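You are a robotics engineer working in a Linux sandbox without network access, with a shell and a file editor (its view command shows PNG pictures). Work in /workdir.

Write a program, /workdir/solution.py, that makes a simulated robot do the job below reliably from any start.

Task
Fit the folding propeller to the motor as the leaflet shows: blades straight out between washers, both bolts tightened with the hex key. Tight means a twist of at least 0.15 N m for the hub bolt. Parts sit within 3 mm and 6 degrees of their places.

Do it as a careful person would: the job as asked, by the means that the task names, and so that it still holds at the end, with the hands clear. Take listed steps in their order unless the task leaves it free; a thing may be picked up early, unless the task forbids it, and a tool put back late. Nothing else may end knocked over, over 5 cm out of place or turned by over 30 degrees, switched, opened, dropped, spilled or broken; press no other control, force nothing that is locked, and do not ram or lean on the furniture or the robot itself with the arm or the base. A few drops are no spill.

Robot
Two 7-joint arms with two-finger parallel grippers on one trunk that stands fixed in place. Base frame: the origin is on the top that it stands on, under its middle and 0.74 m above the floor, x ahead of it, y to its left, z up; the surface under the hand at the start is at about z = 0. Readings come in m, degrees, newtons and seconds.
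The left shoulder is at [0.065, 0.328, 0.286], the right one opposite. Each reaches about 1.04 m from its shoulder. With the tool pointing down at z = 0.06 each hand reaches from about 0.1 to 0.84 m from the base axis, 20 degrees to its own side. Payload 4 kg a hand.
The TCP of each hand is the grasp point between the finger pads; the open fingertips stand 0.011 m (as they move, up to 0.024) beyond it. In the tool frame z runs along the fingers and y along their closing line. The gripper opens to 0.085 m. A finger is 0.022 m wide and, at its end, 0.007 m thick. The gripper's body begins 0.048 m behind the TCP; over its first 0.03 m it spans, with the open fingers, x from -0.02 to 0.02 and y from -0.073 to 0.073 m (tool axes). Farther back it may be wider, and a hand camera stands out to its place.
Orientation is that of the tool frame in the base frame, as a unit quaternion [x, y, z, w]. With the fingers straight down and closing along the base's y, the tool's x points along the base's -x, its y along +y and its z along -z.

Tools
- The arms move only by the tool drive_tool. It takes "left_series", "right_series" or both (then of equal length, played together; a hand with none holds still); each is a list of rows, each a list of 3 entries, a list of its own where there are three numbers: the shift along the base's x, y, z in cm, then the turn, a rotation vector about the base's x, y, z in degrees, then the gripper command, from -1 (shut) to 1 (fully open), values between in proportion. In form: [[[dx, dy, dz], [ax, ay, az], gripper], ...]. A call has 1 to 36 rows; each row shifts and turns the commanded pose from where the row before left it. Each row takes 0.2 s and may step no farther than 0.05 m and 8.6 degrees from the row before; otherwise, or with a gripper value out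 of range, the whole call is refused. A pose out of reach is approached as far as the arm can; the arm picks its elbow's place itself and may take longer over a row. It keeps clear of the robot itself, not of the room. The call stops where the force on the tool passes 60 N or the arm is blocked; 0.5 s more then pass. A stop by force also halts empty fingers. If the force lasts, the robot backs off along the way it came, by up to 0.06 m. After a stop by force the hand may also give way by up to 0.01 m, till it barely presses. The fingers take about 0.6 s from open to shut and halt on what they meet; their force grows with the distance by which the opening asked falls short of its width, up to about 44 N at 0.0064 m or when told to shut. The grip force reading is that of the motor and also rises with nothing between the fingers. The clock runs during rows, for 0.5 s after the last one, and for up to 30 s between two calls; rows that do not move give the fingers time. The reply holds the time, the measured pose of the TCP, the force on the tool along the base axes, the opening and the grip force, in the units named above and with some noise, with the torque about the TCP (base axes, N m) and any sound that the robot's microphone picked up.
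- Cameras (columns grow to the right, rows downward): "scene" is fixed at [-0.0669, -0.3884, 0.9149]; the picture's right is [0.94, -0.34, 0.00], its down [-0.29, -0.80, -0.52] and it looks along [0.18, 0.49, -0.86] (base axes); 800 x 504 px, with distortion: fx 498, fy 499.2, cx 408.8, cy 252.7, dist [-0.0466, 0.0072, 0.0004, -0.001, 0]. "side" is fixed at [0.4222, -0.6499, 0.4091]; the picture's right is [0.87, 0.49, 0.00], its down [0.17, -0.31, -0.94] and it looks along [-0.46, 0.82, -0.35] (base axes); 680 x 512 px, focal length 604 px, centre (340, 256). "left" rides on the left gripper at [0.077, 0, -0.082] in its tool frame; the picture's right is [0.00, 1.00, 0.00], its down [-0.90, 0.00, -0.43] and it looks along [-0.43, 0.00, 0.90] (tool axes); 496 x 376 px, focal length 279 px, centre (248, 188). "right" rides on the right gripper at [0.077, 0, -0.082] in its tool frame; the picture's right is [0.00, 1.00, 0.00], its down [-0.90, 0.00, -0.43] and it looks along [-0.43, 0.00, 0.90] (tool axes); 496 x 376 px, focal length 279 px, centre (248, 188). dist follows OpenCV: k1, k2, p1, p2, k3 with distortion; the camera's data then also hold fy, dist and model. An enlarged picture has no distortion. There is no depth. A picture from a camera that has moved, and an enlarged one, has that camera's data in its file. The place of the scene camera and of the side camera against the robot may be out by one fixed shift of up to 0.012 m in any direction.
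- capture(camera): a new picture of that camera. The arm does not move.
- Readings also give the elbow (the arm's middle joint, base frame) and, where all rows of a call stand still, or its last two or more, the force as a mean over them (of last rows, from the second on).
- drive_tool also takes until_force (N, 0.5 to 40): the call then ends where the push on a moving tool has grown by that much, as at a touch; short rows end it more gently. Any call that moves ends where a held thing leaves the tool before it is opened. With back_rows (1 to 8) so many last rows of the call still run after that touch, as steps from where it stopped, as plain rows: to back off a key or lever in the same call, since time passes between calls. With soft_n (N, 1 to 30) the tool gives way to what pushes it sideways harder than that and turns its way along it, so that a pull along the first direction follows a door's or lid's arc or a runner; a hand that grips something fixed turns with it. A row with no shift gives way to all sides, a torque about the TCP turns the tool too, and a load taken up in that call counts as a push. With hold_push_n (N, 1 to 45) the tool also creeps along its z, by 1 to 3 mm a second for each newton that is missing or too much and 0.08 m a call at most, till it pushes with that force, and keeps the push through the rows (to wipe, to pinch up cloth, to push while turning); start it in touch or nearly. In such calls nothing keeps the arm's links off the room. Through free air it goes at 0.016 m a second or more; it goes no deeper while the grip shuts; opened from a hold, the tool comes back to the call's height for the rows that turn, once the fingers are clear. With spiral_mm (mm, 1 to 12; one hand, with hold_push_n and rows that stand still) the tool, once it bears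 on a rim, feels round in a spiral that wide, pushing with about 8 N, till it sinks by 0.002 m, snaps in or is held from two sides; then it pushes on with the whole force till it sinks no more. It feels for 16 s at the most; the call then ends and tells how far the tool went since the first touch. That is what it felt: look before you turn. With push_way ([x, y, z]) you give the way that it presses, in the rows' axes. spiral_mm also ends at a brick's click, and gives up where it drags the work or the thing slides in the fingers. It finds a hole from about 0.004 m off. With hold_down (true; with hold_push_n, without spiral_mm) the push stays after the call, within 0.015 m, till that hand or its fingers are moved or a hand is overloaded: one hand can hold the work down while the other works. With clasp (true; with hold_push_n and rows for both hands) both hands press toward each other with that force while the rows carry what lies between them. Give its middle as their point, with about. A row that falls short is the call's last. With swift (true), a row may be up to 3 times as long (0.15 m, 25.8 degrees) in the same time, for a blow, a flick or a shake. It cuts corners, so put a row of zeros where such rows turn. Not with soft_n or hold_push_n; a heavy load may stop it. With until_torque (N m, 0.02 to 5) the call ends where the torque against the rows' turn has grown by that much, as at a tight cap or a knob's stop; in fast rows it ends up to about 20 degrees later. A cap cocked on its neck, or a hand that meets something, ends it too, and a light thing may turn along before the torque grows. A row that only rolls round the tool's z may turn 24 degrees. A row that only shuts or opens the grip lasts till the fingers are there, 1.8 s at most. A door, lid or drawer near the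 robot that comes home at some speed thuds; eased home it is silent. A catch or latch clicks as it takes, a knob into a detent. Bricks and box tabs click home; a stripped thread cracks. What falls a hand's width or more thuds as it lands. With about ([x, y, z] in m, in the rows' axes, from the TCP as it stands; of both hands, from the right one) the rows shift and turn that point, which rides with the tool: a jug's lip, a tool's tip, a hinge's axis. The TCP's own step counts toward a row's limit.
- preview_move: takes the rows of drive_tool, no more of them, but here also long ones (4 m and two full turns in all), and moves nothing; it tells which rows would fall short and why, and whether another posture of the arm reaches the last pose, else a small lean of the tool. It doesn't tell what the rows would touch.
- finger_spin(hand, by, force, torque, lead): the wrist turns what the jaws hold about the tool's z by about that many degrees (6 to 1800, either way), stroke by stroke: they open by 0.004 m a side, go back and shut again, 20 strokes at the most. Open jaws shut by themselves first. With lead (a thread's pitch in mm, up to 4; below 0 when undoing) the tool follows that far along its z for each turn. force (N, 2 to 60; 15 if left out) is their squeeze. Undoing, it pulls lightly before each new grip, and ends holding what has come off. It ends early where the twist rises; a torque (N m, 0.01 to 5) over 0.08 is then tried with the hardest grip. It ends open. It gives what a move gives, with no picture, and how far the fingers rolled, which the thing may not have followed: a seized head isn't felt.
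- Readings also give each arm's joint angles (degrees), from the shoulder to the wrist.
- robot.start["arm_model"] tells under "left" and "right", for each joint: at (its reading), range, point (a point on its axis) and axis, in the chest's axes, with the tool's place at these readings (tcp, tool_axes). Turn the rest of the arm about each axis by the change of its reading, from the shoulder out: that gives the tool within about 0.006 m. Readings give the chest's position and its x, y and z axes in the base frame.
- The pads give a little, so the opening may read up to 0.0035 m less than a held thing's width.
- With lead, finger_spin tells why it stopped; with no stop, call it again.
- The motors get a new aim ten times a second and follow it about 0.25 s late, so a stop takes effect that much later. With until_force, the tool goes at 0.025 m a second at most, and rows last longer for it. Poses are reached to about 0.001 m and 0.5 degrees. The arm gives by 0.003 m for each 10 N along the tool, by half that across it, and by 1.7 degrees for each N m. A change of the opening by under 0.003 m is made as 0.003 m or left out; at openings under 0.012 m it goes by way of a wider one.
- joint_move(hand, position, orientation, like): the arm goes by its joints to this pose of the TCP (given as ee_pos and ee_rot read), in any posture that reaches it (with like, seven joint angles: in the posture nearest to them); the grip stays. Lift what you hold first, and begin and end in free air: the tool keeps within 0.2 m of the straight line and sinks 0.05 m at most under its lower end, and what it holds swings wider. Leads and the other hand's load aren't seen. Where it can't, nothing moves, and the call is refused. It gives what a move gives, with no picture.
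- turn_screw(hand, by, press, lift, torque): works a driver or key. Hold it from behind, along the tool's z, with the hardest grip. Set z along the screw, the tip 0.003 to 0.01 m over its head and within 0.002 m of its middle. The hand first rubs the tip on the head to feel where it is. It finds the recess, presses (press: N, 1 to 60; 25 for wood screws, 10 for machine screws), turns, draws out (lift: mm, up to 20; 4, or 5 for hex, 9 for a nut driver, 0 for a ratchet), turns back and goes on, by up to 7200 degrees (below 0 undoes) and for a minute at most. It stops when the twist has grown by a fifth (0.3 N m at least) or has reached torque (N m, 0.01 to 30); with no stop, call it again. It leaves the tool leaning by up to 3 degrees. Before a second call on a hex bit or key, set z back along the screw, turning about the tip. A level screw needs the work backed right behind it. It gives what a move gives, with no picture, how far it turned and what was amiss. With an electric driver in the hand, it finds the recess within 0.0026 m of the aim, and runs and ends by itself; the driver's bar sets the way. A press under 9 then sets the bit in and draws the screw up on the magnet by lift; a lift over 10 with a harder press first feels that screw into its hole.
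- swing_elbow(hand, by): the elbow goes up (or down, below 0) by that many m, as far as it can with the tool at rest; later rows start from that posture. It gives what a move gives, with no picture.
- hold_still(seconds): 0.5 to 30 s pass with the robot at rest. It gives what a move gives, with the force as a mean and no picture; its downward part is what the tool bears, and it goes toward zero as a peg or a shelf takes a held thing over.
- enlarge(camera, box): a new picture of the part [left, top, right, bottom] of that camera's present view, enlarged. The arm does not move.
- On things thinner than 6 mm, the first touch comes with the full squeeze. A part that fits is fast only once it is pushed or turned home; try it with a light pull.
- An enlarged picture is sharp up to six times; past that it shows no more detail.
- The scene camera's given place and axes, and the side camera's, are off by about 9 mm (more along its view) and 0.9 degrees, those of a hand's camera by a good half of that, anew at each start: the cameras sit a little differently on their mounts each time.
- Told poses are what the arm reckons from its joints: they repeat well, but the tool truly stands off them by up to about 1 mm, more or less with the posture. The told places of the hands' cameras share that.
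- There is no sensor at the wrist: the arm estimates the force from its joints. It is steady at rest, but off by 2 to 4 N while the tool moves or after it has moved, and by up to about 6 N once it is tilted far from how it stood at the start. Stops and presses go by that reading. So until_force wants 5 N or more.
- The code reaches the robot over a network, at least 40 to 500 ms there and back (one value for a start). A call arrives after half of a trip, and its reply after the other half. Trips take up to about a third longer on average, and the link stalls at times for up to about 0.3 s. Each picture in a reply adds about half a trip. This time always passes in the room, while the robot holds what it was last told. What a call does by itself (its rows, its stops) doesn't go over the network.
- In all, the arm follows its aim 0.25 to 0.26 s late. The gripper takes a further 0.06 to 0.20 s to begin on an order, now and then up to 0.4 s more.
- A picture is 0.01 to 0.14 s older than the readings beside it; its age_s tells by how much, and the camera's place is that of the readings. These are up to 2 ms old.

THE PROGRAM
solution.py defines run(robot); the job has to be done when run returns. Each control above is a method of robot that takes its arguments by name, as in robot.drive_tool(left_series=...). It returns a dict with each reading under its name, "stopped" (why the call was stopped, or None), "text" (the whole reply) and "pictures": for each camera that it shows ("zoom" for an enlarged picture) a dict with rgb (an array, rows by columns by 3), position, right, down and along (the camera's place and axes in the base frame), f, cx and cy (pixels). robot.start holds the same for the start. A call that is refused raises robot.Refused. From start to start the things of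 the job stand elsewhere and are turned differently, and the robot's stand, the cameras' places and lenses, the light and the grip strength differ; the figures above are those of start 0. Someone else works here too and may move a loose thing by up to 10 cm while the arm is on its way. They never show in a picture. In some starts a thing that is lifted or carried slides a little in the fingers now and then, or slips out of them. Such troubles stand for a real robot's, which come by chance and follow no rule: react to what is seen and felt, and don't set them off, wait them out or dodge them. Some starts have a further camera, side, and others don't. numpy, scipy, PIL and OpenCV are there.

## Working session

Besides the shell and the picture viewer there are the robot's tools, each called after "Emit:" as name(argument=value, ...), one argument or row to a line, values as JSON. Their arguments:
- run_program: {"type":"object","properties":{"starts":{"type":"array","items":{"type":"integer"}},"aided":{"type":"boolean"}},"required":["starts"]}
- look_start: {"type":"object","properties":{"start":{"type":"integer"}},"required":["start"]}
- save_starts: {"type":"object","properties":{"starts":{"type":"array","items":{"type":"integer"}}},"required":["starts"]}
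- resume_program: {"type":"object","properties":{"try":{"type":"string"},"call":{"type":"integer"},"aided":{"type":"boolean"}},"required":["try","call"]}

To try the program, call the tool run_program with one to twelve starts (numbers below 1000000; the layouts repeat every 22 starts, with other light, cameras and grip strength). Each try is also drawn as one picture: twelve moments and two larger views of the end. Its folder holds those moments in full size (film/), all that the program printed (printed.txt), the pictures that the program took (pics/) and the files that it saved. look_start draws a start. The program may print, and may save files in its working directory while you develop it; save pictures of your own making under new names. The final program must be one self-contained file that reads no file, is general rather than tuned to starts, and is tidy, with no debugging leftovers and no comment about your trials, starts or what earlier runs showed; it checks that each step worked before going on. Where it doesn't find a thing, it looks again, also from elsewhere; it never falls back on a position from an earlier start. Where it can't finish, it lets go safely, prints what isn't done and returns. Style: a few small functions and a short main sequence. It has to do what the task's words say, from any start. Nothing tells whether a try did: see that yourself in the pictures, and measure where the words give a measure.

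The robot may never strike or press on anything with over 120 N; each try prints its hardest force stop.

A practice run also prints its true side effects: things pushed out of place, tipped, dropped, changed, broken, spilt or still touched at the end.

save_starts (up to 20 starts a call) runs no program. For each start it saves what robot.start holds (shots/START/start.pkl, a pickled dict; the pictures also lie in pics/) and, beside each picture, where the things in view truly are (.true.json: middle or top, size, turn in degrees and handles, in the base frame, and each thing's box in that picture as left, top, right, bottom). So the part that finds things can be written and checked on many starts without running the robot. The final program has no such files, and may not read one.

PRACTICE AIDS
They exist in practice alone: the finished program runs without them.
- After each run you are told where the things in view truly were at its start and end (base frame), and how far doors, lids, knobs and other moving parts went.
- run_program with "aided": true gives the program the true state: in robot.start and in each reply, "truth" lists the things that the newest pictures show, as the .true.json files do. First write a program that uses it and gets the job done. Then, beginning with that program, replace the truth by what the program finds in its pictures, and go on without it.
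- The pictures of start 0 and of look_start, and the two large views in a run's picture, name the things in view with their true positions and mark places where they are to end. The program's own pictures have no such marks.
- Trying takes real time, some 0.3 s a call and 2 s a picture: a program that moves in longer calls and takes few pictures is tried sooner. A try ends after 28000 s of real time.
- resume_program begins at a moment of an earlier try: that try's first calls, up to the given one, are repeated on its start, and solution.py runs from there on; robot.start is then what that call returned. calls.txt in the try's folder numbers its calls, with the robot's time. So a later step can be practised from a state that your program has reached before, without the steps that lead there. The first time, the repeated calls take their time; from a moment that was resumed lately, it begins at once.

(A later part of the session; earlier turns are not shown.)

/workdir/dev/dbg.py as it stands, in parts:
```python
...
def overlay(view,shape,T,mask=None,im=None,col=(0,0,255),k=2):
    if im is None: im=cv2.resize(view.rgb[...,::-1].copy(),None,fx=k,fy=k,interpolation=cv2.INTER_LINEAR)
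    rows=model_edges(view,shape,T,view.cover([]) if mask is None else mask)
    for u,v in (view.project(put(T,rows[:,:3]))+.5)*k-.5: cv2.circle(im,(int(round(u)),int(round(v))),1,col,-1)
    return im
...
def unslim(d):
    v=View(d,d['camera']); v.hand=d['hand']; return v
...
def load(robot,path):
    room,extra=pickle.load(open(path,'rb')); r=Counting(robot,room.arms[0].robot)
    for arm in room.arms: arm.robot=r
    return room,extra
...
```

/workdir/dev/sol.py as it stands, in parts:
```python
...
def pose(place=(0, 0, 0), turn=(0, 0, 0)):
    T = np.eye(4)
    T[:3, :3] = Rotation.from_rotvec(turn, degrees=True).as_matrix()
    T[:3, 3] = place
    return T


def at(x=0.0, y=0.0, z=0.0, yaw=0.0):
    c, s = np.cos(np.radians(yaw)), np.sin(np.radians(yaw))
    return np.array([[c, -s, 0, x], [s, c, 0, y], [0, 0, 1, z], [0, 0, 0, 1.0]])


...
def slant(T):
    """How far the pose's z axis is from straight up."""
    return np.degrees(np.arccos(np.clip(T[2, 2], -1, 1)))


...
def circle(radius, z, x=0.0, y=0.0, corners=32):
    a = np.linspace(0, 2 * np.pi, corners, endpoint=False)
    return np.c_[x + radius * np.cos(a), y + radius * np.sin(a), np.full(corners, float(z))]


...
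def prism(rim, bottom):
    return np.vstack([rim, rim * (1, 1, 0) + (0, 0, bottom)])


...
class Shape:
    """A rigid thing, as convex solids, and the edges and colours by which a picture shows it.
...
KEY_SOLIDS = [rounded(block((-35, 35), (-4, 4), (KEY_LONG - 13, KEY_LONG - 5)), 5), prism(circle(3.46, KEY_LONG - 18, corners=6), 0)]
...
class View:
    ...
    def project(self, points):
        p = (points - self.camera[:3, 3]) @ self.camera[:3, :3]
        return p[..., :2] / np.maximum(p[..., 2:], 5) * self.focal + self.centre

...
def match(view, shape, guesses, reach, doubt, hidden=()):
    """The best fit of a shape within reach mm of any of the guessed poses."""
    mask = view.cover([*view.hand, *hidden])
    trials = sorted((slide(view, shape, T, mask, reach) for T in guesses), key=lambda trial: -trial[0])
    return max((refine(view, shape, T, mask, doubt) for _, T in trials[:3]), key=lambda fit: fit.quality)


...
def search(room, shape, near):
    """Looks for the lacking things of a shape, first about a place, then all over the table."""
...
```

```bash
cd /workdir; cat dev/src/f_planning.py; ls runs/049_start7/dbg | sed -n '140,170p' | tr '\n' ' '
```

```text
# ---------------------------------------------------------------- planning

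RISE = 60.0         # each pick and each placing begins this far above its pose
LOOKING = 46.0      # there the fingers open this wide, for the camera to see between them
TILTS = (0, 15, 25, 35, 45, -15, -30)
TIP_IN_SIGHT = ((0, -15), (-10, -15), (-8, -8), (0, -25))       # place along the key's handle, and tilt

# in_hand: the part's pose in the tool's frame; drop: how far above its seat the part is let go;
# delve: how much further the fingertips feel for the ground, where the part is too thin to be caught above it
Grasp = namedtuple("Grasp", "in_hand width opening drop merit delve", defaults=[0])
Stop = namedtuple("Stop", "merit arm grasp pose posture")       # pose: the part's, turned as the hand meets it
Move = namedtuple("Move", "merit first second")                 # the stops at which a part is picked and set down


def finest(options):
    """The option of the highest merit, or None."""
    return max(filter(None, options), key=lambda option: option[0], default=None)


def grasp(point, yaw, tilt, sink, width, merit=0.0, spare=12.0, drop=0.0, inward=None, part=at()):
    """Fingers either side of a point. Their lowest corner is sink below it, and inward from it along their tips."""
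    sine, cosine = abs(np.sin(np.radians(tilt))), np.cos(np.radians(tilt))
    inward = inward or min(11.0, 0.5 * sink / max(sine, 1e-6))
    contact = (np.sign(tilt) * (inward - 11), 0, finger_reach(width) - (sink - inward * sine) / cosine)
    tool = at(*point, yaw) @ pointing_down(tilt) @ at(*np.negative(contact))
    merit -= abs(tilt - 25) / 8 + 4 * (tilt < 0) + max(10 - spare, 0) / 2
    return Grasp(inv(tool) @ part, width, width + spare, drop, merit)


def raising_grasps(height, yaw, width):
    """Slanted grasps of a bolt or the key, at a height on it, that clear the ground both while it lies and when it stands."""
    for tilt, spare in product((45, 50, 55, 60, -30, -35, -40, -45), (10, 6)):
        inward, merit = 22 - 5 / np.cos(np.radians(tilt)), -abs(abs(tilt - 10) - 45) / 3
        yield grasp((0, 0, height), yaw, tilt, inward * abs(np.sin(np.radians(tilt))), width, merit, spare, 1.5, inward)


def shifting_grasps():
    """Grasps of a lying bolt: across its head, end to end, and across its shank."""
    for way, tilt, spare in product((0, 180), (*TILTS, 55), (10, 6)):
        for skew in (0, -25, 25):
            yield grasp((6, 0, 13), way + skew, tilt, 9.5, 13, -abs(skew) / 4, spare + abs(skew) / 12, part=BOLT_LYING)
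        yield grasp((0, 0, 13), way + 90, tilt, 10.5, BOLT_LONG, -2, spare, part=BOLT_LYING)
        if tilt == 0:
            yield grasp((-10.5, 0, 10.5), way, tilt, 7.5, 8, -2, spare, part=BOLT_LYING)


def grasps(shape, start, goal):
    """The ways to hold a part that is to go from one pose to another."""
    if shape is WASHER:
        return ([grasp((0, 0, WASHER_THICK), 0, tilt, 4.5, 30, drop=3) for tilt in TILTS] +
                [grasp((0, 0, WASHER_THICK), 0, tilt, 1.9, 30, -1, 8, 3)._replace(delve=3) for tilt in (0, 25, 35, 45, -30)])
    if shape is BLADE:
        return [grasp((0, 0, ROOT_THICK), way + skew, tilt, 6, 32, -abs(skew) / 10, spare)
                for way, skew, tilt, spare in product((0, 180), (0, -20, 20), TILTS, (12, 6))]
    if shape is PLATE:
        return [grasp((x, 0, PLATE_THICK), 0, tilt, 5, 34, -abs(x) / 8, spare)
                for x, tilt, spare in product((0, -18, 18), TILTS, (12, 6))]
    if slant(start) < 30 and shape is BOLT:
        return [grasp((0, 0, BOLT_LONG), 0, tilt, 7, 13) for tilt in TILTS]
    if slant(start) < 30:
        return [grasp((x, 0, KEY_LONG), 0, tilt, 20, 18, x / 5) for x, tilt in TIP_IN_SIGHT]
    if slant(goal) < 30:
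        return list(raising_grasps(SHANK + 1.5, 0, 13) if shape is BOLT else raising_grasps(66, 90, 6.5))
    if shape is BOLT:
        return list(shifting_grasps())
    return [grasp((-5, 0, 10), way, tilt, 8, 6.5, part=KEY_LYING) for way, tilt in product((0, 180), TILTS)]


def effort(a, b):
    """What it takes from a merit to go from one posture to another."""
    return np.abs(a - b) @ (1, 1, 1, 1, 1, 1, 0.3) / 60


def postures_for(space, poses, gap):
    """The postures at poses[0] from which the hand can pass through all the poses, each after its merit.

    A merit is 0 at best. After setbacks, chance has a say in it, so that the next plan is another one.
    """
    chain, boxes = space.arm.chain, hand_boxes(gap)
    clearance = 9.0
    for T in poses[::-1]:
        clearance = min(clearance, space.for_hand(T, boxes) if T[2, 2] < 0 else 0)
        if clearance < 0.5:
            return []
    sequence = [chain.postures(T) for T in poses]
    if any(postures is None for postures in sequence):
        return []
    slack = np.min([chain.slack(postures) for postures in sequence], 0)
    jump = np.abs(np.diff(sequence, axis=0)).max((0, 2), initial=0)
    rows = np.flatnonzero((slack > 4) & (jump < 45))
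    if len(rows) == 0:
        return []
    links = np.min([space.for_links(postures[rows], boxes) for postures in (sequence[0], sequence[-1])], 0)
    elbow = chain.forward(sequence[0])[1][:, 3, 2]
    merits = np.minimum(slack[rows] - 20, 0) / 4 + np.minimum(links - FAR, 0) / 5 + (elbow[rows] - elbow.max()) / 40
    merits += np.sqrt(clearance) - 3 - 3 * (sequence[0][rows, 5] < 0) - 3 * (sequence[0][rows, 1] < 0)
    return list(zip(merits[links >= 2] - space.room.setbacks * DICE.random(), sequence[0][rows[links >= 2]]))


def stops_at(space, shape, T, grip):
    """Ways for a hand to meet a part at the pose T with this grasp."""
    def strain(turned):
        wrist = put(turned @ inv(grip.in_hand), (0, 0, -space.arm.chain.lengths[2]))
        return abs(norm(wrist - space.arm.chain.shoulder) - 420) + DICE.normal(0, 20 * space.room.setbacks)

    def by_turn():
        turns = [T @ at(yaw=spin) for spin in shape.spins]
        for turned in sorted((S for S in turns if abs(S[2, :3] @ grip.in_hand[1, :3]) < 0.13), key=strain):
            tools = [at(z=z) @ turned @ inv(grip.in_hand) for z in (RISE, RISE / 2, 0)]
            found = postures_for(space, tools, grip.opening)
            if found and space.for_hand(tools[0], hand_boxes(LOOKING)) > 0:
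                yield [Stop(merit + grip.merit, space.arm, grip, turned, posture) for merit, posture in found]
                if max(merit for merit, _ in found) > -1.5:
                    return

    case = (T.tobytes(), grip.in_hand.tobytes(), grip.opening)
    if case not in space.known:
        space.known[case] = sum(islice(by_turn(), 6), [])
    return space.known[case]


def best_move(spaces, shape, start, goal):
    """The best move of a part from one pose to another, by either arm, or None."""
    best, choices = None, product(spaces, grasps(shape, start, goal))
    for space, grip in sorted(choices, key=lambda choice: (-choice[1].merit, -choice[0].arm.busy)):
        if best and 2 * grip.merit < best.merit + 6:
            break
        firsts = stops_at(space, shape, start, grip)
        for second in firsts and stops_at(space, shape, at(z=grip.drop) @ goal, grip):
            merits = [first.merit for first in firsts] - effort(np.array([first.posture for first in firsts]), second.posture)
            best = finest([best, Move(merits.max() + second.merit, firsts[merits.argmax()], second)])
    return best


def resting_places(room, thing):
    """Free places on the table, between a part and the robot's front, where it can be put down to be taken anew."""
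    balls = np.vstack([MAST, *(arm.chain.column() for arm in room.arms), *(t.balls(0) for t in room.things)])
    for share in DICE.random(1000):
        x, y = share * thing.middle()[:2] + (1 - share) * np.array([250, 0]) + DICE.normal(0, 90, 2)
        T = at(x, y, 0, DICE.uniform(0, 360)) @ LYING.get(thing.shape, at())
        corners = put(T, thing.shape.points[::9])
        if (all(60 < point[0] < 380 and room.on_table(point, 40) for point in corners)
                and min(box_distance(put(inv(T), balls[:, :3]), thing.shape.boxes) - balls[:, 3]) > 25):
            yield T


def plan_move(room, thing, goals):
    """A move that takes a part to the first of the goals that it can, or else to a place on the way. Or None."""
    def to_goal(start):
        return next(filter(None, (best_move(spaces, thing.shape, start, goal) for goal in goals)), None)

    spaces, relays = [Space(room, arm, without=thing) for arm in room.arms], []
    if (direct := to_goal(thing.pose)) or thing.shape in LYING and not thing.is_fallen():
        return direct
    for place in islice(resting_places(room, thing), 60):
        there = best_move(spaces, thing.shape, thing.pose, place)
        if onward := there and to_goal(place):
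            relays.append(there._replace(merit=there.merit + onward.merit))
        if len(relays) == 4:
            break
    return finest(relays)


def open_shifts(room, thing):
    """The shifts by which a part can be dragged without meeting anything, those that end in the open first."""
    points = put(thing.pose, thing.shape.points)
    balls = np.vstack([MAST, *(arm.chain.column() for arm in room.arms), *(t.balls(0) for t in room.things if t is not thing)])
    heights_over = balls[:, 2] - points[:, 2].min()
    low, high = balls[(heights_over > 1) & (heights_over - balls[:, 3] < np.ptp(points[:, 2]) + 5)], balls[heights_over > 15]

    def gap(shift, some):
        return (cdist(points[::5, :2] + shift[:2], some[:, :2]) - some[:, 3]).min(initial=150)

    shifts = [shift for shift in np.vstack([circle(length, 0, corners=16) for length in (25, 60)])
              if room.on_table(thing.middle() + shift, 50)
              and min(gap(share * shift, low) for share in np.linspace(0.1, 1, 10)) > min(gap(0 * shift, low), 4) - 1]
    return sorted(shifts, key=lambda shift: DICE.normal(0, 3 * room.setbacks) - gap(shift, high))


def plan_drag(room, thing):
    """An arm, its posture, the pose in which its shut fingertips press on a part, and the shift that frees the part."""
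    top = thing.middle() * (1, 1, 0) + (0, 0, put(thing.pose, thing.shape.points)[:, 2].max())
    spaces = [Space(room, arm, without=thing) for arm in room.arms]
    for shift in open_shifts(room, thing):
        options = []
        for space, yaw, tilt in product(spaces, ROUND[::2], (0, 15, 30, 45)):
            tool = inv(grasp(top, yaw, tilt, 0, 0).in_hand)
            path = [at(*shift[:2] * share, z) @ tool for share, z in ((0, RISE), (0, 0), (0.5, 0), (1, 0), (1, RISE))]
            options += [(merit, space.arm, posture, tool, shift) for merit, posture in postures_for(space, path, 0)]
        if options:
            return finest(options)[1:]
    raise Trouble(f"neither arm can get at a {thing.shape.name}")


def steadied(arm, postures, rows):
    """Postures near the given ones in which the held part's pose has these third rows: its slant and its height."""
    held = arm.chain.forward(postures)[0] @ arm.in_hand
    up = (held[:, :3, :3] @ rows[:, :3, None])[..., 0]
    axes = np.cross(up, (0, 0, 1)) + 1e-9
    lean = np.arctan2(norm(axes, axis=1), up[:, 2]) / norm(axes, axis=1)
    held[:, :3, :3], held[:, 2, 3] = Rotation.from_rotvec(axes * lean[:, None]).as_matrix() @ held[:, :3, :3], rows[:, 3]
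    return arm.chain.polished(postures, held @ inv(arm.in_hand), 4)


def leg(arm, a, b, steady):
    """Postures from a to b, straight in the joints or, if steady, evenly in the held part's slant and height."""
    postures = np.linspace(a, b, int(np.abs(b - a) @ (9, 9, 7, 7, 5, 5, 3) / 15) + 2)
    if not steady:
        return postures
    first, last = arm.chain.forward(np.array([a, b]))[0] @ arm.in_hand
    return steadied(arm, postures, np.linspace(first[2], last[2], len(postures)))


def route(space, start, goal, steady):
    """Legs that lead from one posture to another through free space, or None."""
    def free(a, b):
        postures = leg(arm, a, b, steady)
        return np.abs(np.diff(postures, axis=0)).max() < 12 and space.on_the_way(postures) >= least

    def shortened(path):
        reach = next((i for i in range(len(path) - 1, 1, -1) if free(path[0], path[i])), 1)
        return [leg(arm, path[0], path[reach], steady)] + (shortened(path[reach:]) if reach + 1 < len(path) else [])

    arm, trees = space.arm, [[[start]], [[goal]]]       # each tree a list of paths from its root
    least = min(0.0, *(space.on_the_way(posture[None]) for posture in (start, goal))) - 0.5
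    for attempt in range(300 if steady else 600):
        grown, other = trees[attempt % 2], trees[1 - attempt % 2]
        path = grown[0]
        if attempt:
            aim = start + DICE.random() * (goal - start) + DICE.normal(0, 15 + attempt / 12, 7)
            path = min(grown, key=lambda p: norm(p[-1] - aim))
            aim = path[-1] + (aim - path[-1]) * min(1, DICE.uniform(15, 60) / norm(aim - path[-1]))
            if steady:
                row = (arm.chain.forward(grown[0][0][None])[0] @ arm.in_hand)[:, 2]
                aim = steadied(arm, aim[None], row + (0, 0, 0, DICE.uniform(0, 30 + attempt)))[0]
            if not free(path[-1], aim):
                continue
            path = path + [aim]
            grown.append(path)
        back = min(other, key=lambda p: norm(p[-1] - path[-1]))
        if free(path[-1], back[-1]):
            whole = path + back[::-1]
            return shortened(whole[::-1] if attempt % 2 else whole)
    return None


def waypoints(chain, postures):
    """Those postures of a leg between which the joints can go straight, and the tool does nearly so."""
    tools, direct = (chain.forward(p)[0] for p in (postures, np.linspace(postures[0], postures[-1], len(postures))))
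    half = len(postures) // 2
    stray = (norm(direct - tools, axis=1) @ (50, 50, 50, 1)).max()
    bulge = norm(direct[half, :3, 3] - direct[[0, -1], :3, 3].mean(0))
    if half < 2 or stray < 18 and bulge < 35 and np.abs(postures[-1] - postures[0]).max() < 130:
        return [postures[-1]]
    return waypoints(chain, postures[:half + 1]) + waypoints(chain, postures[half:])


def travel(room, arm, goal):
    """Takes an arm to a posture, after parking the other one. What it holds is carried level where that can be."""
    other = room.other(arm)
    if goal is not PARKED and other.busy:
        travel(room, other, PARKED)
    for _ in range(4):
        space = Space(room, arm, 15, other.joints, arm.part)
        legs = arm.part and route(space, arm.joints, goal, True) or route(space, arm.joints, goal, False)
        if not legs:
            break
        with suppress(arm.robot.Refused):
            for posture in [posture for postures in legs for posture in waypoints(arm.chain, postures)]:
                if stopped := arm.swing(posture):
                    raise Trouble(f"the {arm.side} arm was stopped on its way: {stopped}")
            return
    raise Trouble(f"the {arm.side} arm finds no free way")


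070_hex_key.pkl 071_hex_key.jpg 071_hex_key.pkl 072_clamp_plate.jpg 072_clamp_plate.pkl 073_hex_key.jpg 073_hex_key.pkl 074_bolt_head.jpg 074_bolt_head.pkl 075_clamp_plate.jpg 075_clamp_plate.pkl 076_hex_key.jpg 076_hex_key.pkl 077_bolt_head.jpg 077_bolt_head.pkl 078_bores.jpg 078_bores.pkl 079_hex_key.jpg 079_hex_key.pkl 080_bores.jpg 080_bores.pkl 081_hex_key.jpg 081_hex_key.pkl 082_hex_key.jpg 082_hex_key.pkl 083_bolt.jpg 083_bolt.pkl 084_bolt.jpg 084_bolt.pkl 085_bolt.jpg 085_bolt.pkl 
```

```bash
cd /workdir; grep -h "check_hold hex key" runs/04[0-9]_*/trace.txt | cut -c1-150 | tail -30; grep -n -E "STEP|!!|tight " runs/049_start0/trace.txt | cut -c1-120; cat dev/dbg.py | head -150
```

```text
[330]    #57 check_hold hex key q0.91 n94 [-0.2 24.9 -6.9 13.3 -0.3 -0.2] TRUE-seen [0.  3.5 1.8] yaw -0.0 tilt 0.0
[411]    #60 check_hold hex key q0.95 n97 [-0.5 31.7 -5.8 16.4  0.2 -0.3] TRUE-seen [0.  1.1 0.6] yaw 0.3 tilt 2.0
[498]    #63 check_hold hex key q0.91 n93 [ 28.5  -0.3  -6.1  -0.  -14.7   0.4] TRUE-seen [ 0.7 -1.   0.4] yaw -0.2 tilt 0.0
[706]    #66 check_hold hex key q0.91 n92 [-0.3 28.9 -6.1 14.7  0.1 -0.3] TRUE-seen [-0.3  1.  -0.2] yaw 0.2 tilt 0.0
[379]    #69 check_hold hex key q0.94 n96 [  2.8 -29.   -3.3 -14.8  -1.1  -0.6] TRUE-seen [0.4 0.2 0.6] yaw -0.3 tilt 2.0
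[405]    #73 check_hold hex key q0.90 n106 [ 1.3 32.5 -2.6 16.4 -0.6  0. ] TRUE-seen [-0.7  0.8 -0. ] yaw 0.3 tilt 2.0
[502]    #76 check_hold hex key q0.81 n95 [-0.6 12.6 -2.5  6.6  0.6  0.6] TRUE-seen [-0.2  8.4 -2.9] yaw -1.0 tilt 1.0
[527]    #79 check_hold hex key q0.75 n109 [ -0.2 -41.5  -2.9 -17.6   0.4  -0.7] TRUE-seen [ 0.4 -4.4  2.4] yaw 0.1 tilt 5.0
[539]    #81 check_hold hex key q0.98 n107 [ -0.4 -37.9  -1.3 -16.9   0.3  -0.1] TRUE-seen [-0.4 -0.4  0.2] yaw -0.2 tilt 2.0
15:[38] STEP 0 fit a washer 1 t 107 cpu 14
26:[65] STEP 1 fit a washer 2 t 169 cpu 19
36:[84] STEP 2 fit a blade 3 t 202 cpu 20
47:[109] STEP 3 fit a blade 4 t 268 cpu 28
57:[130] STEP 4 fit a washer 5 t 312 cpu 31
67:[159] STEP 5 fit a washer 6 t 374 cpu 33
77:[182] STEP 6 fit a clamp plate 7 t 425 cpu 37
88:[207] STEP 7 fit a bolt 8 t 490 cpu 49
98:[229] STEP 8 fit a bolt 9 t 537 cpu 52
106:[257] STEP 9 fit a bolt 9 t 616 cpu 73
116:[280] STEP 10 fit a bolt 9 t 667 cpu 79
128:[312] STEP 11 tighten a bolt 10 t 741 cpu 83
183:[400]  tight False
244:[486]  tight True
392:[694]  tight True
"""Development hooks: overlays of matches, a trace, checkpoints."""
import sol,os,pickle,time,traceback
from sol import *
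np.set_printoptions(precision=2,suppress=True,linewidth=170)
N=[0]; R=[None]; QUIET=[0]; TRUTH={}
def log(*a):
    with open('trace.txt','a') as f: print('[%d]'%(R[0].n if R[0] else 0),*a,file=f)
def overlay(view,shape,T,mask=None,im=None,col=(0,0,255),k=2):
    if im is None: im=cv2.resize(view.rgb[...,::-1].copy(),None,fx=k,fy=k,interpolation=cv2.INTER_LINEAR)
    rows=model_edges(view,shape,T,view.cover([]) if mask is None else mask)
    for u,v in (view.project(put(T,rows[:,:3]))+.5)*k-.5: cv2.circle(im,(int(round(u)),int(round(v))),1,col,-1)
    return im
def slim(view): return dict(rgb=view.rgb,camera=view.camera.copy(),f=view.focal,cx=view.centre[0]+.5,cy=view.centre[1]+.5,hand=view.hand)
def unslim(d):
    v=View(d,d['camera']); v.hand=d['hand']; return v
def dump(view,shape,T,hidden,text,**more):
    os.makedirs('dbg',exist_ok=True); N[0]+=1
    im=overlay(view,shape,T,view.cover([*view.hand,*hidden]))
    cv2.putText(im,'%d %s %s'%(N[0],shape.name,text),(5,28),0,1,(0,255,255),2)
    name='dbg/%03d_%s'%(N[0],shape.name.replace(' ','_'))
    cv2.imwrite(name+'.jpg',im,[cv2.IMWRITE_JPEG_QUALITY,85])
    pickle.dump(dict(view=slim(view),hidden=list(hidden),shape=shape.name,**more),open(name+'.pkl','wb'))
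def near_truth(shape,T):
    if not R[0] or shape.points is None: return ''
    c=put(T,shape.boxes[:,:3].mean(0) if 0 else (shape.points.max(0)+shape.points.min(0))/2)
    k={'washer':'washer','blade':'blade','clamp plate':'plate','bolt':'bolt','hex key':'key'}.get(shape.name)
    ts=[t for t in R[0].truth if k and k in t['name']]
    if not ts: return ''
    t=min(ts,key=lambda t:norm(1000*np.array(t['centre'])-c))
    return 'TRUE-seen %s yaw %.1f tilt %.1f'%((1000*np.array(t['centre'])-c).round(1),(t['yaw']-heading(T[:,0])+90)%180-90,t['tilt'])
_match=sol.match
def match(view,shape,guesses,reach,doubt,hidden=()):
    fit=_match(view,shape,guesses,reach,doubt,hidden)
    if view.focal>300 and not QUIET[0] and fit.seen>11:
        dump(view,shape,fit.pose,hidden,'q%.2f n%d'%(fit.quality,fit.seen),guesses=guesses,reach=reach,doubt=doubt,fit=tuple(fit))
        log('   #%d'%N[0],sys._getframe(1).f_code.co_name,shape.name,'q%.2f n%d'%(fit.quality,fit.seen),step_between(guesses[0],fit.pose).round(1),near_truth(shape,fit.pose))
    return fit
import sys
def describe(stop):
    T=stop.pose@inv(stop.grasp.in_hand); tilt=np.degrees(np.arcsin(T[2,0]))
    return f"{stop.arm.side[0]} m{stop.merit:.1f} t{tilt:.0f} yaw{heading(np.cross(T[:3,1],(0,0,1))):.0f} at {stop.pose[:3,3].round()}"
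def wrap(name,before=None,after=None,owner=sol):
    f=getattr(owner,name)
    def g(*a,**k):
        if before: before(*a,**k)
        try: r=f(*a,**k)
        except Trouble as e:
            if not getattr(e,'told',0): e.told=1; log('!! in',name,':',e)
            raise
        if after: after(r,*a,**k)
        return r
    setattr(owner,name,g)
def hook():
    sol.match=match
    _sf=sol.stray_fit
    def stray_fit(view,shape,pixel,solids):
        QUIET[0]+=1; r=_sf(view,shape,pixel,solids); QUIET[0]-=1
        if r[0]>.5 or view.focal>900:
            dump(view,shape,r[1],[],'like %.2f'%r[0],pixel=pixel,solids=solids,fit=r,truth=R[0].truth if R[0] else []); log('   #%d'%N[0],'stray',shape.name,'%.2f'%r[0],'f%.0f'%view.focal,r[1][:3,3].round(),'slant %.0f head %.0f'%(slant(r[1]),heading(r[1][:,2])),near_truth(shape,r[1]))
        return r
    sol.stray_fit=stray_fit
    def things(r,room): log('things',[(t.shape.name[:5],*map(int,t.middle().round())) for t in room.things])
    wrap('survey',after=things); wrap('survey_tray',after=things)
    wrap('search',before=lambda room,s,n:log('search',s.name,n.round()),after=lambda r,room,*a:log('found',room.things[-1].middle().round(),'slant %.0f'%slant(room.things[-1].pose),near_truth(room.things[-1].shape,room.things[-1].pose)))
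    wrap('pick',before=lambda room,t,s:log(' pick',t.shape.name,describe(s),'w',s.grasp.width,s.grasp.opening),after=lambda r,room,t,s:log('   gap %.1f'%s.arm.gap))
    wrap('plan_drag',after=lambda r,room,t:log(' drag',t.shape.name,r[0].side,t.middle().round(),r[3].round(),'tilt %.0f'%(180-slant(r[2]))))
    wrap('set_down',before=lambda room,s:log(' set',describe(s)))
    def fd(arm,depth): arm.z0=arm.aim[2,3]
    wrap('feel_down',before=fd,after=lambda r,arm,depth:log('   feel',r,'short %.1f'%(arm.tool[2,3]-arm.z0+depth),'F',arm.force.round(),'z %.1f'%arm.held[2,3] if arm.part else ''))
    wrap('turn_key',after=lambda r,arm,axis,*m,**k:(k or len(m)==1) and log('   turn',r,'yaw %.0f z %.1f'%(heading((inv(axis)@arm.held)[:,0]),arm.held[2,3]),'M %.2f'%arm.moment[2],'F',arm.force.round(),'gap %.1f'%arm.gap))
    wrap('touch',after=lambda r,arm,place,*a:log('      off',(inv(place)@arm.held)[:2,3].round(1),'at',arm.held[:2,3].round(1),'sl %.1f'%slant(arm.held)))
    wrap('bears_twist',after=lambda r,arm,*a:log('  bears',r,'M %.2f'%arm.moment[2]))
    wrap('tighten',before=lambda arm,angle,axis,floor,top:log(' tighten',angle,axis[:2,3].round(1),'floor %.1f top %.1f'%(floor,top)),after=lambda r,*a:log(' tight',r))
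    wrap('vantage',after=lambda r,room,arm,m,T:distance(r,T)>1 and log('   aside %.0f'%distance(r,T)))
    for n in ('travel','get_ready','clear_away'): wrap(n)
    def begin(room,step):
        k=STEP[0]; STEP[0]+=1; save(room,str(k)); log('STEP',k,step.words,step.number,'t %.0f cpu %.0f'%(R[0].t,time.process_time()))
    for n in ('fit_part','key_round'): wrap(n,before=begin)
    wrap('route',after=lambda r,space,a,b,steady:steady and not r and log('   no level route'))
STEP=[0]
import copyreg
SH={s.name:s for s in [*vars(sol).values(),*MARKS.values()] if isinstance(s,Shape)}
def shape_named(n): return SH[n]
copyreg.pickle(Shape,lambda s:(shape_named,(s.name,)))
copyreg.pickle(View,lambda v:(unslim,(slim(v),)))
class Counting:
    """Counts calls so that a checkpoint knows where to resume."""
    def __init__(s,robot,n=0): s.r=robot; s.n=n; s.start=robot.start; s.Refused=robot.Refused; s.last=None; s.t=0; s.truth=[]; R[0]=s
    def __getattr__(s,name):
        if name.startswith('__'): raise AttributeError(name)
        f=getattr(s.r,name)
        def g(**k):
            s.n+=1
            try: s.last=f(**k)
            except s.Refused as e: log('REFUSED',name,e); raise
            if s.last.get('pictures'): s.truth=s.last.get('truth',[])
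            st=s.last['stopped']; s.t=s.last.get('time',s.t)
            if st and 'changed by as much' not in st and 'torque' not in st: log('STOPPED',name,st[:200])
            for line in s.last['text'].split('\n'):
                if any(w in line for w in ('sound','thud','crack','out of reach')): log('TEXT',line[:200])
            return s.last
        return g
    def __reduce__(s): return (int,(s.n,))
def save(room,tag,**extra):
    pickle.dump((room,extra),open(f'state_{tag}.pkl','wb'))
def load(robot,path):
    room,extra=pickle.load(open(path,'rb')); r=Counting(robot,room.arms[0].robot)
    for arm in room.arms: arm.robot=r
    return room,extra
def resume(robot,folder,k):
    room,_=load(robot,'/workdir/runs/%s/state_%d.pkl'%(folder,k)); STEP[0]=k
    try: sol.work(room)
    except Trouble as e: print('NOT DONE',e)
    sol.clear_away(room)
```

```bash
cd /workdir; sed -n 128,395p runs/049_start0/trace.txt | grep -v "   off " | cut -c1-130 | sed -E 's/ gap 1[78]\.[0-9]//; s/feel (True|False) short [-0-9.]+ /\1 /' | awk 'NR<125'
```

```text
[312] STEP 11 tighten a bolt 10 t 741 cpu 83
[312]  pick hex key r m-9.8 t-8 yaw-90 at [ 205. -101.    5.] w 18 30.0
[314]    #55 look_again hex key q0.84 n133 [ 0.5  0.3 -0.1 -0.  -0.   0. ] TRUE-seen [-0.1  0.5  0.1] yaw 0.2 tilt 0.0
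[317]    False F [0. 1. 1.] 
[319]   
[323]    #56 line_up clamp plate q0.95 n128 [ 0.2 -0.1 -0.   0.  -0.   0.1] TRUE-seen [-0.1  0.1  0.1] yaw -0.2 tilt 0.0
[330]    #57 check_hold hex key q0.91 n94 [-0.2 24.9 -6.9 13.3 -0.3 -0.2] TRUE-seen [0.  3.5 1.8] yaw -0.0 tilt 0.0
[332]    True F [ 0. -1.  3.] z 73.4
[335]    True F [-1.  0.  2.] z 88.6
[338]    #58 find_head bolt head q0.93 n58 [-0.4 -0.1  0.  -0.  -0.   0. ] 
[338]  tighten 180 [154.8 222.8] floor 74.9 top 88.6
[340]    True F [0. 0. 2.] z 88.3
[343]    True F [-0. -1.  1.] z 88.4
[346]    True F [-1. -1.  0.] z 88.3
[349]    True F [-0.  0.  0.] z 88.2
[352]    True F [-1. -1.  0.] z 88.5
[355]    True F [-1. -0.  2.] z 88.4
[358]    True F [ 0. -1.  1.] z 88.3
[361]    True F [-0. -1.  1.] z 88.4
[364]    True F [ 1. -1.  2.] z 88.4
[367]    True F [-0. -1.  1.] z 88.5
[370]    True F [-1. -0.  0.] z 88.4
[373]    True F [-1. -0.  1.] z 88.3
[376]    True F [-0.  0.  2.] z 88.4
[379]    True F [ 0. -1.  1.] z 88.6
[382]    True F [ 0. -1.  1.] z 88.5
[385]    True F [ 1. -0.  1.] z 88.5
[388]    True F [-1. -0.  2.] z 88.5
[391]    True F [-1. -1.  0.] z 88.4
[394]    True F [-1. -1.  0.] z 88.4
[397]    True F [-1. -0.  1.] z 88.6
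[400]    True F [-1. -1.  1.] z 88.3
[400]  tight False
[404]    #59 line_up clamp plate q0.91 n127 [-0.5 -0.3 -0.   0.   0.   0. ] TRUE-seen [0.4 0.4 0.1] yaw -0.2 tilt 0.0
[411]    #60 check_hold hex key q0.95 n97 [-0.5 31.7 -5.8 16.4  0.2 -0.3] TRUE-seen [0.  1.1 0.6] yaw 0.3 tilt 2.0
[413]    True F [-0. -0.  2.] z 74.4
[416]    True F [0. 0. 2.] z 88.8
[419]    #61 find_head bolt head q0.98 n59 [ 0.3  0.2  0.  -0.  -0.   0. ] 
[419]  tighten 180 [155.1 222.8] floor 74.9 top 88.8
[421]    True F [-0. -0.  2.] z 87.3
[422]    turn False yaw 172 z 85.8 M 0.04 F [-0.  0.  2.]
[423]    False F [0. 1. 6.] z 83.2
[426]    True F [ 1. -0.  2.] z 83.4
[427]    turn False yaw 173 z 82.9 M 0.07 F [-2.  1. -0.]
[430]    True F [1. 0. 2.] z 82.6
[431]    turn False yaw 172 z 82.5 M 0.08 F [-1.  2.  1.]
[434]    False F [-2. -1.  6.] z 82.0
[435]    turn False yaw 173 z 81.5 M 0.15 F [-0.  2.  2.]
[438]    True F [-0.  0.  1.] z 81.5
[439]    turn False yaw 173 z 81.2 M 0.12 F [-0.  2. -1.]
[442]    False F [-2. -1.  6.] z 80.9
[443]    turn False yaw 173 z 80.4 M 0.05 F [-0.  3.  1.]
[446]    True F [-1. -0.  2.] z 80.2
[447]    turn False yaw 173 z 80.2 M 0.18 F [-1.  1. -1.]
[450]    True F [-1. -0.  2.] z 79.5
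[451]    turn False yaw 173 z 79.4 M 0.17 F [-1.  2. -2.]
[454]    False F [-1. -2.  6.] z 79.3
[455]    turn False yaw 172 z 78.4 M 0.01 F [-0.  1.  4.]
[458]    True F [-0. -1.  2.] z 83.3
[461]    True F [-0.  0.  1.] z 83.4
[464]    True F [ 0. -0.  1.] z 83.3
[467]    True F [-1. -0.  0.] z 83.4
[470]    True F [-1. -0.  0.] z 83.4
[473]    True F [-1. -1.  1.] z 83.3
[476]    True F [-1.  0.  2.] z 82.2
[477]    turn False yaw 172 z 80.2 M 0.07 F [-0.  2. -0.]
[478]    False F [-0.  1.  6.] z 79.8
[481]    False F [-0. -1.  4.] z 78.2
[482]    turn True yaw -172 z 77.8 M -0.04 F [-2. -0.  0.]
[483]    turn False yaw -174 z 77.7 M 0.43 F [0. 1. 0.]
[484]    turn False yaw -177 z 77.7 M 0.55 F [1. 2. 0.]
[485]    turn False yaw -180 z 77.9 M 0.60 F [ 2. -1.  2.]
[486]    turn False yaw -168 z 77.9 M -0.06 F [0. 2. 0.]
[486]   bears True M -0.06
[486]  tight True
[491]    #62 line_up clamp plate q0.82 n125 [ 1.   0.7 -0.   0.  -0.   0.1] TRUE-seen [-0.6 -0.4 -0.9] yaw -0.3 tilt 0.0
[498]    #63 check_hold hex key q0.91 n93 [ 28.5  -0.3  -6.1  -0.  -14.7   0.4] TRUE-seen [ 0.7 -1.   0.4] yaw -0.2 tilt 0.0
[500]    True F [-1. -0.  2.] z 74.0
[503]    True F [-0. -1.  3.] z 89.0
[506]    #64 find_head bolt head q1.00 n54 [-0.3 -0.2  0.   0.   0.   0. ] 
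[506]  tighten 60 [155.2 277.2] floor 74.9 top 89.0
[508]    True F [-1. -1.  3.] z 88.0
[509]    turn False yaw -68 z 86.7 M 0.10 F [0. 2. 0.]
[510]    False F [-1.  0.  4.] z 84.2
[513]    False F [ 0. -0.  5.] z 84.2
[514]    turn False yaw -68 z 84.0 M -0.02 F [-1.  1. -2.]
[517]    False F [-0. -0.  5.] z 84.1
[518]    turn False yaw -68 z 83.8 M 0.09 F [-0. -0. -0.]
[521]    False F [-1. -2.  5.] z 83.7
[522]    turn False yaw -68 z 83.7 M 0.01 F [-0.  1. -1.]
[525]    False F [ 0. -2.  7.] z 83.4
[526]    turn False yaw -68 z 83.5 M -0.01 F [-0.  2. -2.]
[529]    True F [-1. -1.  3.] z 83.6
[530]    turn False yaw -68 z 83.0 M 0.11 F [ 0.  1. -0.]
[533]    True F [ 0. -0.  2.] z 83.2
[534]    turn False yaw -68 z 83.0 M -0.08 F [-2.  2. -0.]
[537]    False F [ 0. -1.  5.] z 83.0
[538]    turn False yaw -68 z 83.0 M 0.02 F [-1.  2. -1.]
[541]    False F [-1. -1.  6.] z 82.8
[542]    turn False yaw -68 z 82.5 M -0.01 F [-2.  1. -1.]
[545]    False F [-1. -2.  6.] z 82.5
[546]    turn False yaw -68 z 82.4 M 0.05 F [-0.  2. -1.]
[549]    False F [-1. -1.  5.] z 82.3
[550]    turn False yaw -68 z 82.3 M 0.11 F [-1.  3. -1.]
[553]    True F [-1. -1.  2.] z 86.9
[556]    True F [ 0. -1.  2.] z 86.9
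[559]    True F [-0. -0.  2.] z 82.2
[560]    turn False yaw -68 z 81.9 M 0.02 F [-1.  4. -0.]
[563]    False F [-1. -1.  7.] z 81.9
[564]    turn False yaw -69 z 81.8 M 0.10 F [-1.  3.  0.]
[567]    False F [-0. -0.  6.] z 81.8
[568]    turn False yaw -69 z 81.6 M 0.12 F [-1.  2. -0.]
[571]    True F [-2. -0.  3.] z 81.5
[572]    turn False yaw -69 z 81.5 M 0.09 F [-1.  3. -0.]
[575]    False F [-2. -0.  6.] z 81.3
[576]    turn False yaw -69 z 81.5 M -0.01 F [-2.  2.  0.]
[579]    True F [-1. -1.  2.] z 86.0
[582]    True F [-0. -1.  2.] z 86.2
[585]    True F [-1.  0.  3.] z 81.0
[586]    turn False yaw -69 z 80.9 M 0.10 F [-0.  3.  1.]
[589]    True F [-1. -2.  2.] z 85.8
[592]    False F [-2.  0.  5.] z 81.1
[593]    turn False yaw -69 z 80.8 M 0.02 F [-1.  2. -2.]
[596]    False F [-2. -0.  6.] z 80.8
```

```bash
cd /workdir; cat dev/ov.py; python3 - <<'E'
import cv2,numpy as np
ims=[cv2.imread(f) for f in ['runs/049_start0/dbg/057_hex_key.jpg','runs/049_start0/dbg/060_hex_key.jpg','runs/049_start7/dbg/076_hex_key.jpg','runs/049_start7/dbg/079_hex_key.jpg']]
print([i.shape for i in ims])
ims=[cv2.resize(i,(800,606)) for i in ims]
cv2.imwrite('/tmp/a.png',np.vstack([np.hstack(ims[:2]),np.hstack(ims[2:])]))
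E
```

```text
import sys,glob,lib
run=glob.glob('/workdir/runs/'+sys.argv[1])[0]
fs=[glob.glob(run+'/dbg/%03d_*.jpg'%int(n))[0] for n in sys.argv[2:]]
lib.mont(fs,3 if len(fs)>4 else 2,size=(660,500))
[(752, 992, 3), (752, 992, 3), (752, 992, 3), (752, 992, 3)]
```

View /tmp/a.png

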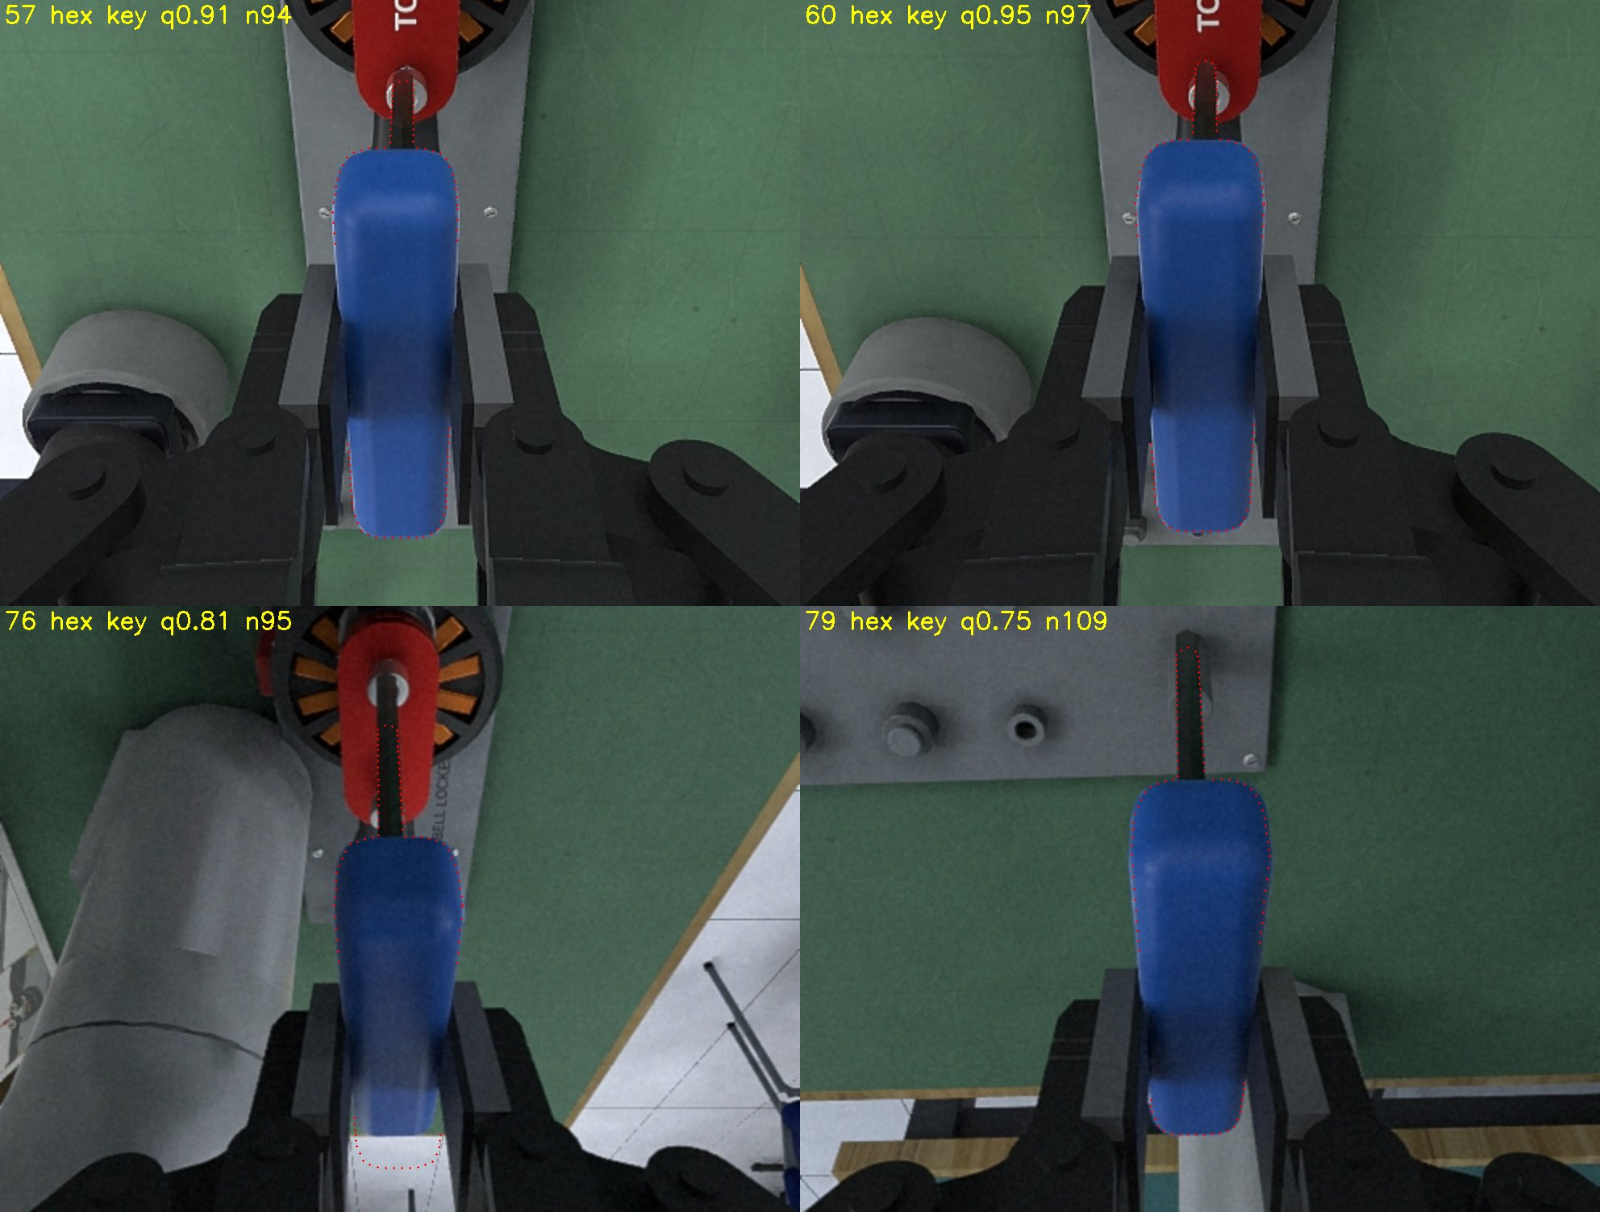

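```bash
cd /workdir/dev; cat ed.py; cat res.sh; cat stress.py; cat fullstress.py; cat full.py; cat > k1.py <<'E'
import sys,glob,pickle,re
sys.path.insert(0,'/workdir/dev')
import sol,dbg
from sol import *
tip=prism(circle(3.46,5,corners=6),0)
K2=Shape("hex key", KEY_SOLIDS, outlined=list(zip(KEY_SOLIDS,(0,-1)))+[(tip,-1)]*4)
ims=[]
for tr in sorted(glob.glob('/workdir/runs/04[5-9]_*/trace.txt')):
    for l in open(tr):
        m=re.search(r'#(\d+) check_hold hex key',l)
        if not m: continue
        d=pickle.load(open(tr[:-9]+'dbg/%03d_hex_key.pkl'%int(m[1]),'rb')); v=dbg.unslim(d['view'])
        g=d['guesses']; T0=g[len(g)//2]
        gs=[T0@at(z=110-s)@pose(turn=(0,a,0))@at(z=-110) for a in np.arange(-15,15.1,2) for s in (0,4,8)]
        import time; t=time.time()
        f=match(v,K2,gs,8,(3,3,3,3,3,2))
        print(tr.split('/')[-2],m[1],'q%.2f'%f.quality,(inv(T0)@f.pose)[:3,3].round(1),'old',(inv(T0)@d['fit'][0])[:3,3].round(1),'sl %.1f'%slant(f.pose),'%.1fs'%(time.time()-t))
        im=dbg.overlay(v,K2,f.pose,k=3); u,w=(v.project(f.pose[:3,3])*3).astype(int); im=cv2.copyMakeBorder(im,150,150,150,150,0); ims.append(im[w:w+300,u+50:u+250])
cv2.imwrite('/tmp/a.png',np.hstack(ims))
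E
python3 k1.py
```

```text
import re,glob
def _p(f): return glob.glob('/workdir/dev/src/'+f+'*')[0]
def sub(f,a,b,n=1):
    f=_p(f); s=open(f).read(); assert s.count(a)>=1,(f,a); open(f,'w').write(s.replace(a,b) if n==0 else s.replace(a,b,n))
def fn(f,name,new):
    """replace a top-level def/class"""
    f=_p(f); s=open(f).read()
    m=re.search(r'^(def|class) '+name+r'\b.*?(?=\n\n\n|\n*\Z)',s,re.S|re.M); assert m,(f,name)
    new=new.strip('\n')
    s=s[:m.start()]+new+s[m.end():] if new else s[:m.start()]+s[m.end()+3:]
    open(f,'w').write(s)
#!/bin/bash
# res.sh folder step
cat > /workdir/solution.py <<EOT
import sys,os; os.environ['OMP_NUM_THREADS']='1'; sys.path.insert(0,'/workdir/dev')
import sol,dbg,time; dbg.hook()
def run(robot):
    dbg.resume(robot,'$1',$2)
EOT
grep "STEP $2" /workdir/runs/$1/trace.txt
"""Drops each part once on purpose, to practise the recovery."""
import sol,dbg,time,zlib
from sol import *
def install(robot,rate=1.0,shapes=None,seed=None):
    rng=np.random.default_rng(int(time.time()) if seed is None else seed); done=set(); cur=[None]; plan=[None]
    for name in ('fit_part','key_round'):
        def make(f):
            def g(room,step):
                cur[0]=step.number; return f(room,step)
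            return g
        setattr(sol,name,make(getattr(sol,name)))
    def drop(arm,v):
        thing=arm.part; arm.part=None; p=arm.held[:3,3].round()
        step=np.r_[v*0.2,0,0,0]; g=arm.grip; arm.grip=float(2*(arm.gap+9)/OPEN-1)
        arm.drive([step,step]); arm.drive([-step,-step]); thing.pose=arm.held
        dbg.log('DROP',thing.shape.name,p,v.round()); raise Lost(thing)
    _travel=sol.travel; _swing=Arm.swing; _way=sol.waypoints
    def travel(room,arm,goal):
        plan[0]=None
        if arm.part and cur[0] not in done and (not shapes or arm.part.shape.name in shapes) and np.abs(goal-arm.joints).max()>15:
            done.add(cur[0])
            if rng.random()<rate: plan[0]=[min(1,rng.uniform(0,1.2)),arm.tool.copy(),arm.chain.forward(goal[None])[0][0],room]
        _travel(room,arm,goal)
        if plan[0] and arm.part:
            plan[0]=None; arm.move(at(*rng.normal(0,8,2),-rng.uniform(0,30))@arm.aim); drop(arm,np.zeros(3))
    def swing(arm,posture):
        if plan[0] and arm.part:
            u,A,B,room=plan[0]; ps=np.linspace(arm.joints,posture,20); Ts=arm.chain.forward(ps)[0]
            for i,T in enumerate(Ts):
                if i and u<1 and distance(T,A)/(distance(T,A)+distance(T,B))>u:
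                    plan[0]=None; _swing(arm,ps[i]); v=(T-Ts[i-1])[:3,3]*(1,1,0); drop(arm,v/norm(v)*rng.uniform(0,100))
        return _swing(arm,posture)
    sol.travel=travel; Arm.swing=swing
import sys,os; os.environ['OMP_NUM_THREADS']='1'; sys.path.insert(0,'/workdir/dev')
import sol,dbg,time,stress; dbg.hook()
def run(robot):
    r=dbg.Counting(robot); stress.install(r); sol.run(r); print('calls',r.n,'time',r.t,'cpu %.0f'%time.process_time())
import sys,os; os.environ['OMP_NUM_THREADS']='1'; sys.path.insert(0,'/workdir/dev')
import sol,dbg,time; dbg.hook()
def run(robot):
    r=dbg.Counting(robot); sol.run(r); print('calls',r.n,'time',r.t,'cpu %.0f'%time.process_time())
049_start0 57 q0.89 [ 0.7 -0.1 -0.2] old [ 4.  -0.1 -1.3] sl 0.5 0.5s
049_start0 60 q0.86 [ 2.5 -0.5 -2.4] old [-2.8 -0.4 -0.3] sl 0.6 0.5s
049_start0 63 q0.91 [ 0.3  0.2 -0.7] old [ 0.3  0.3 -0.7] sl 0.4 0.5s
049_start0 66 q0.94 [ 0.1 -0.5 -1. ] old [-0.1 -0.5 -0.9] sl 0.4 0.5s
049_start7 69 q0.76 [ 7.6  0.6 -2.3] old [ 0.6 -3.   0.1] sl 2.7 0.5s
049_start7 73 q0.86 [ 3.3  1.3 -0.5] old [-2.6  1.2  0.4] sl 0.9 0.5s
049_start7 76 q0.93 [ 2.  -0.9 -2.9] old [17.2 -0.6  0.6] sl 1.3 0.5s
049_start7 79 q0.96 [-15.9  -0.5   4.6] old [-9.5 -0.6  1.9] sl 4.6 0.5s
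049_start7 81 q0.99 [-6.5 -0.2  2.4] old [-6.3 -0.1  2.3] sl 2.1 0.4s
```

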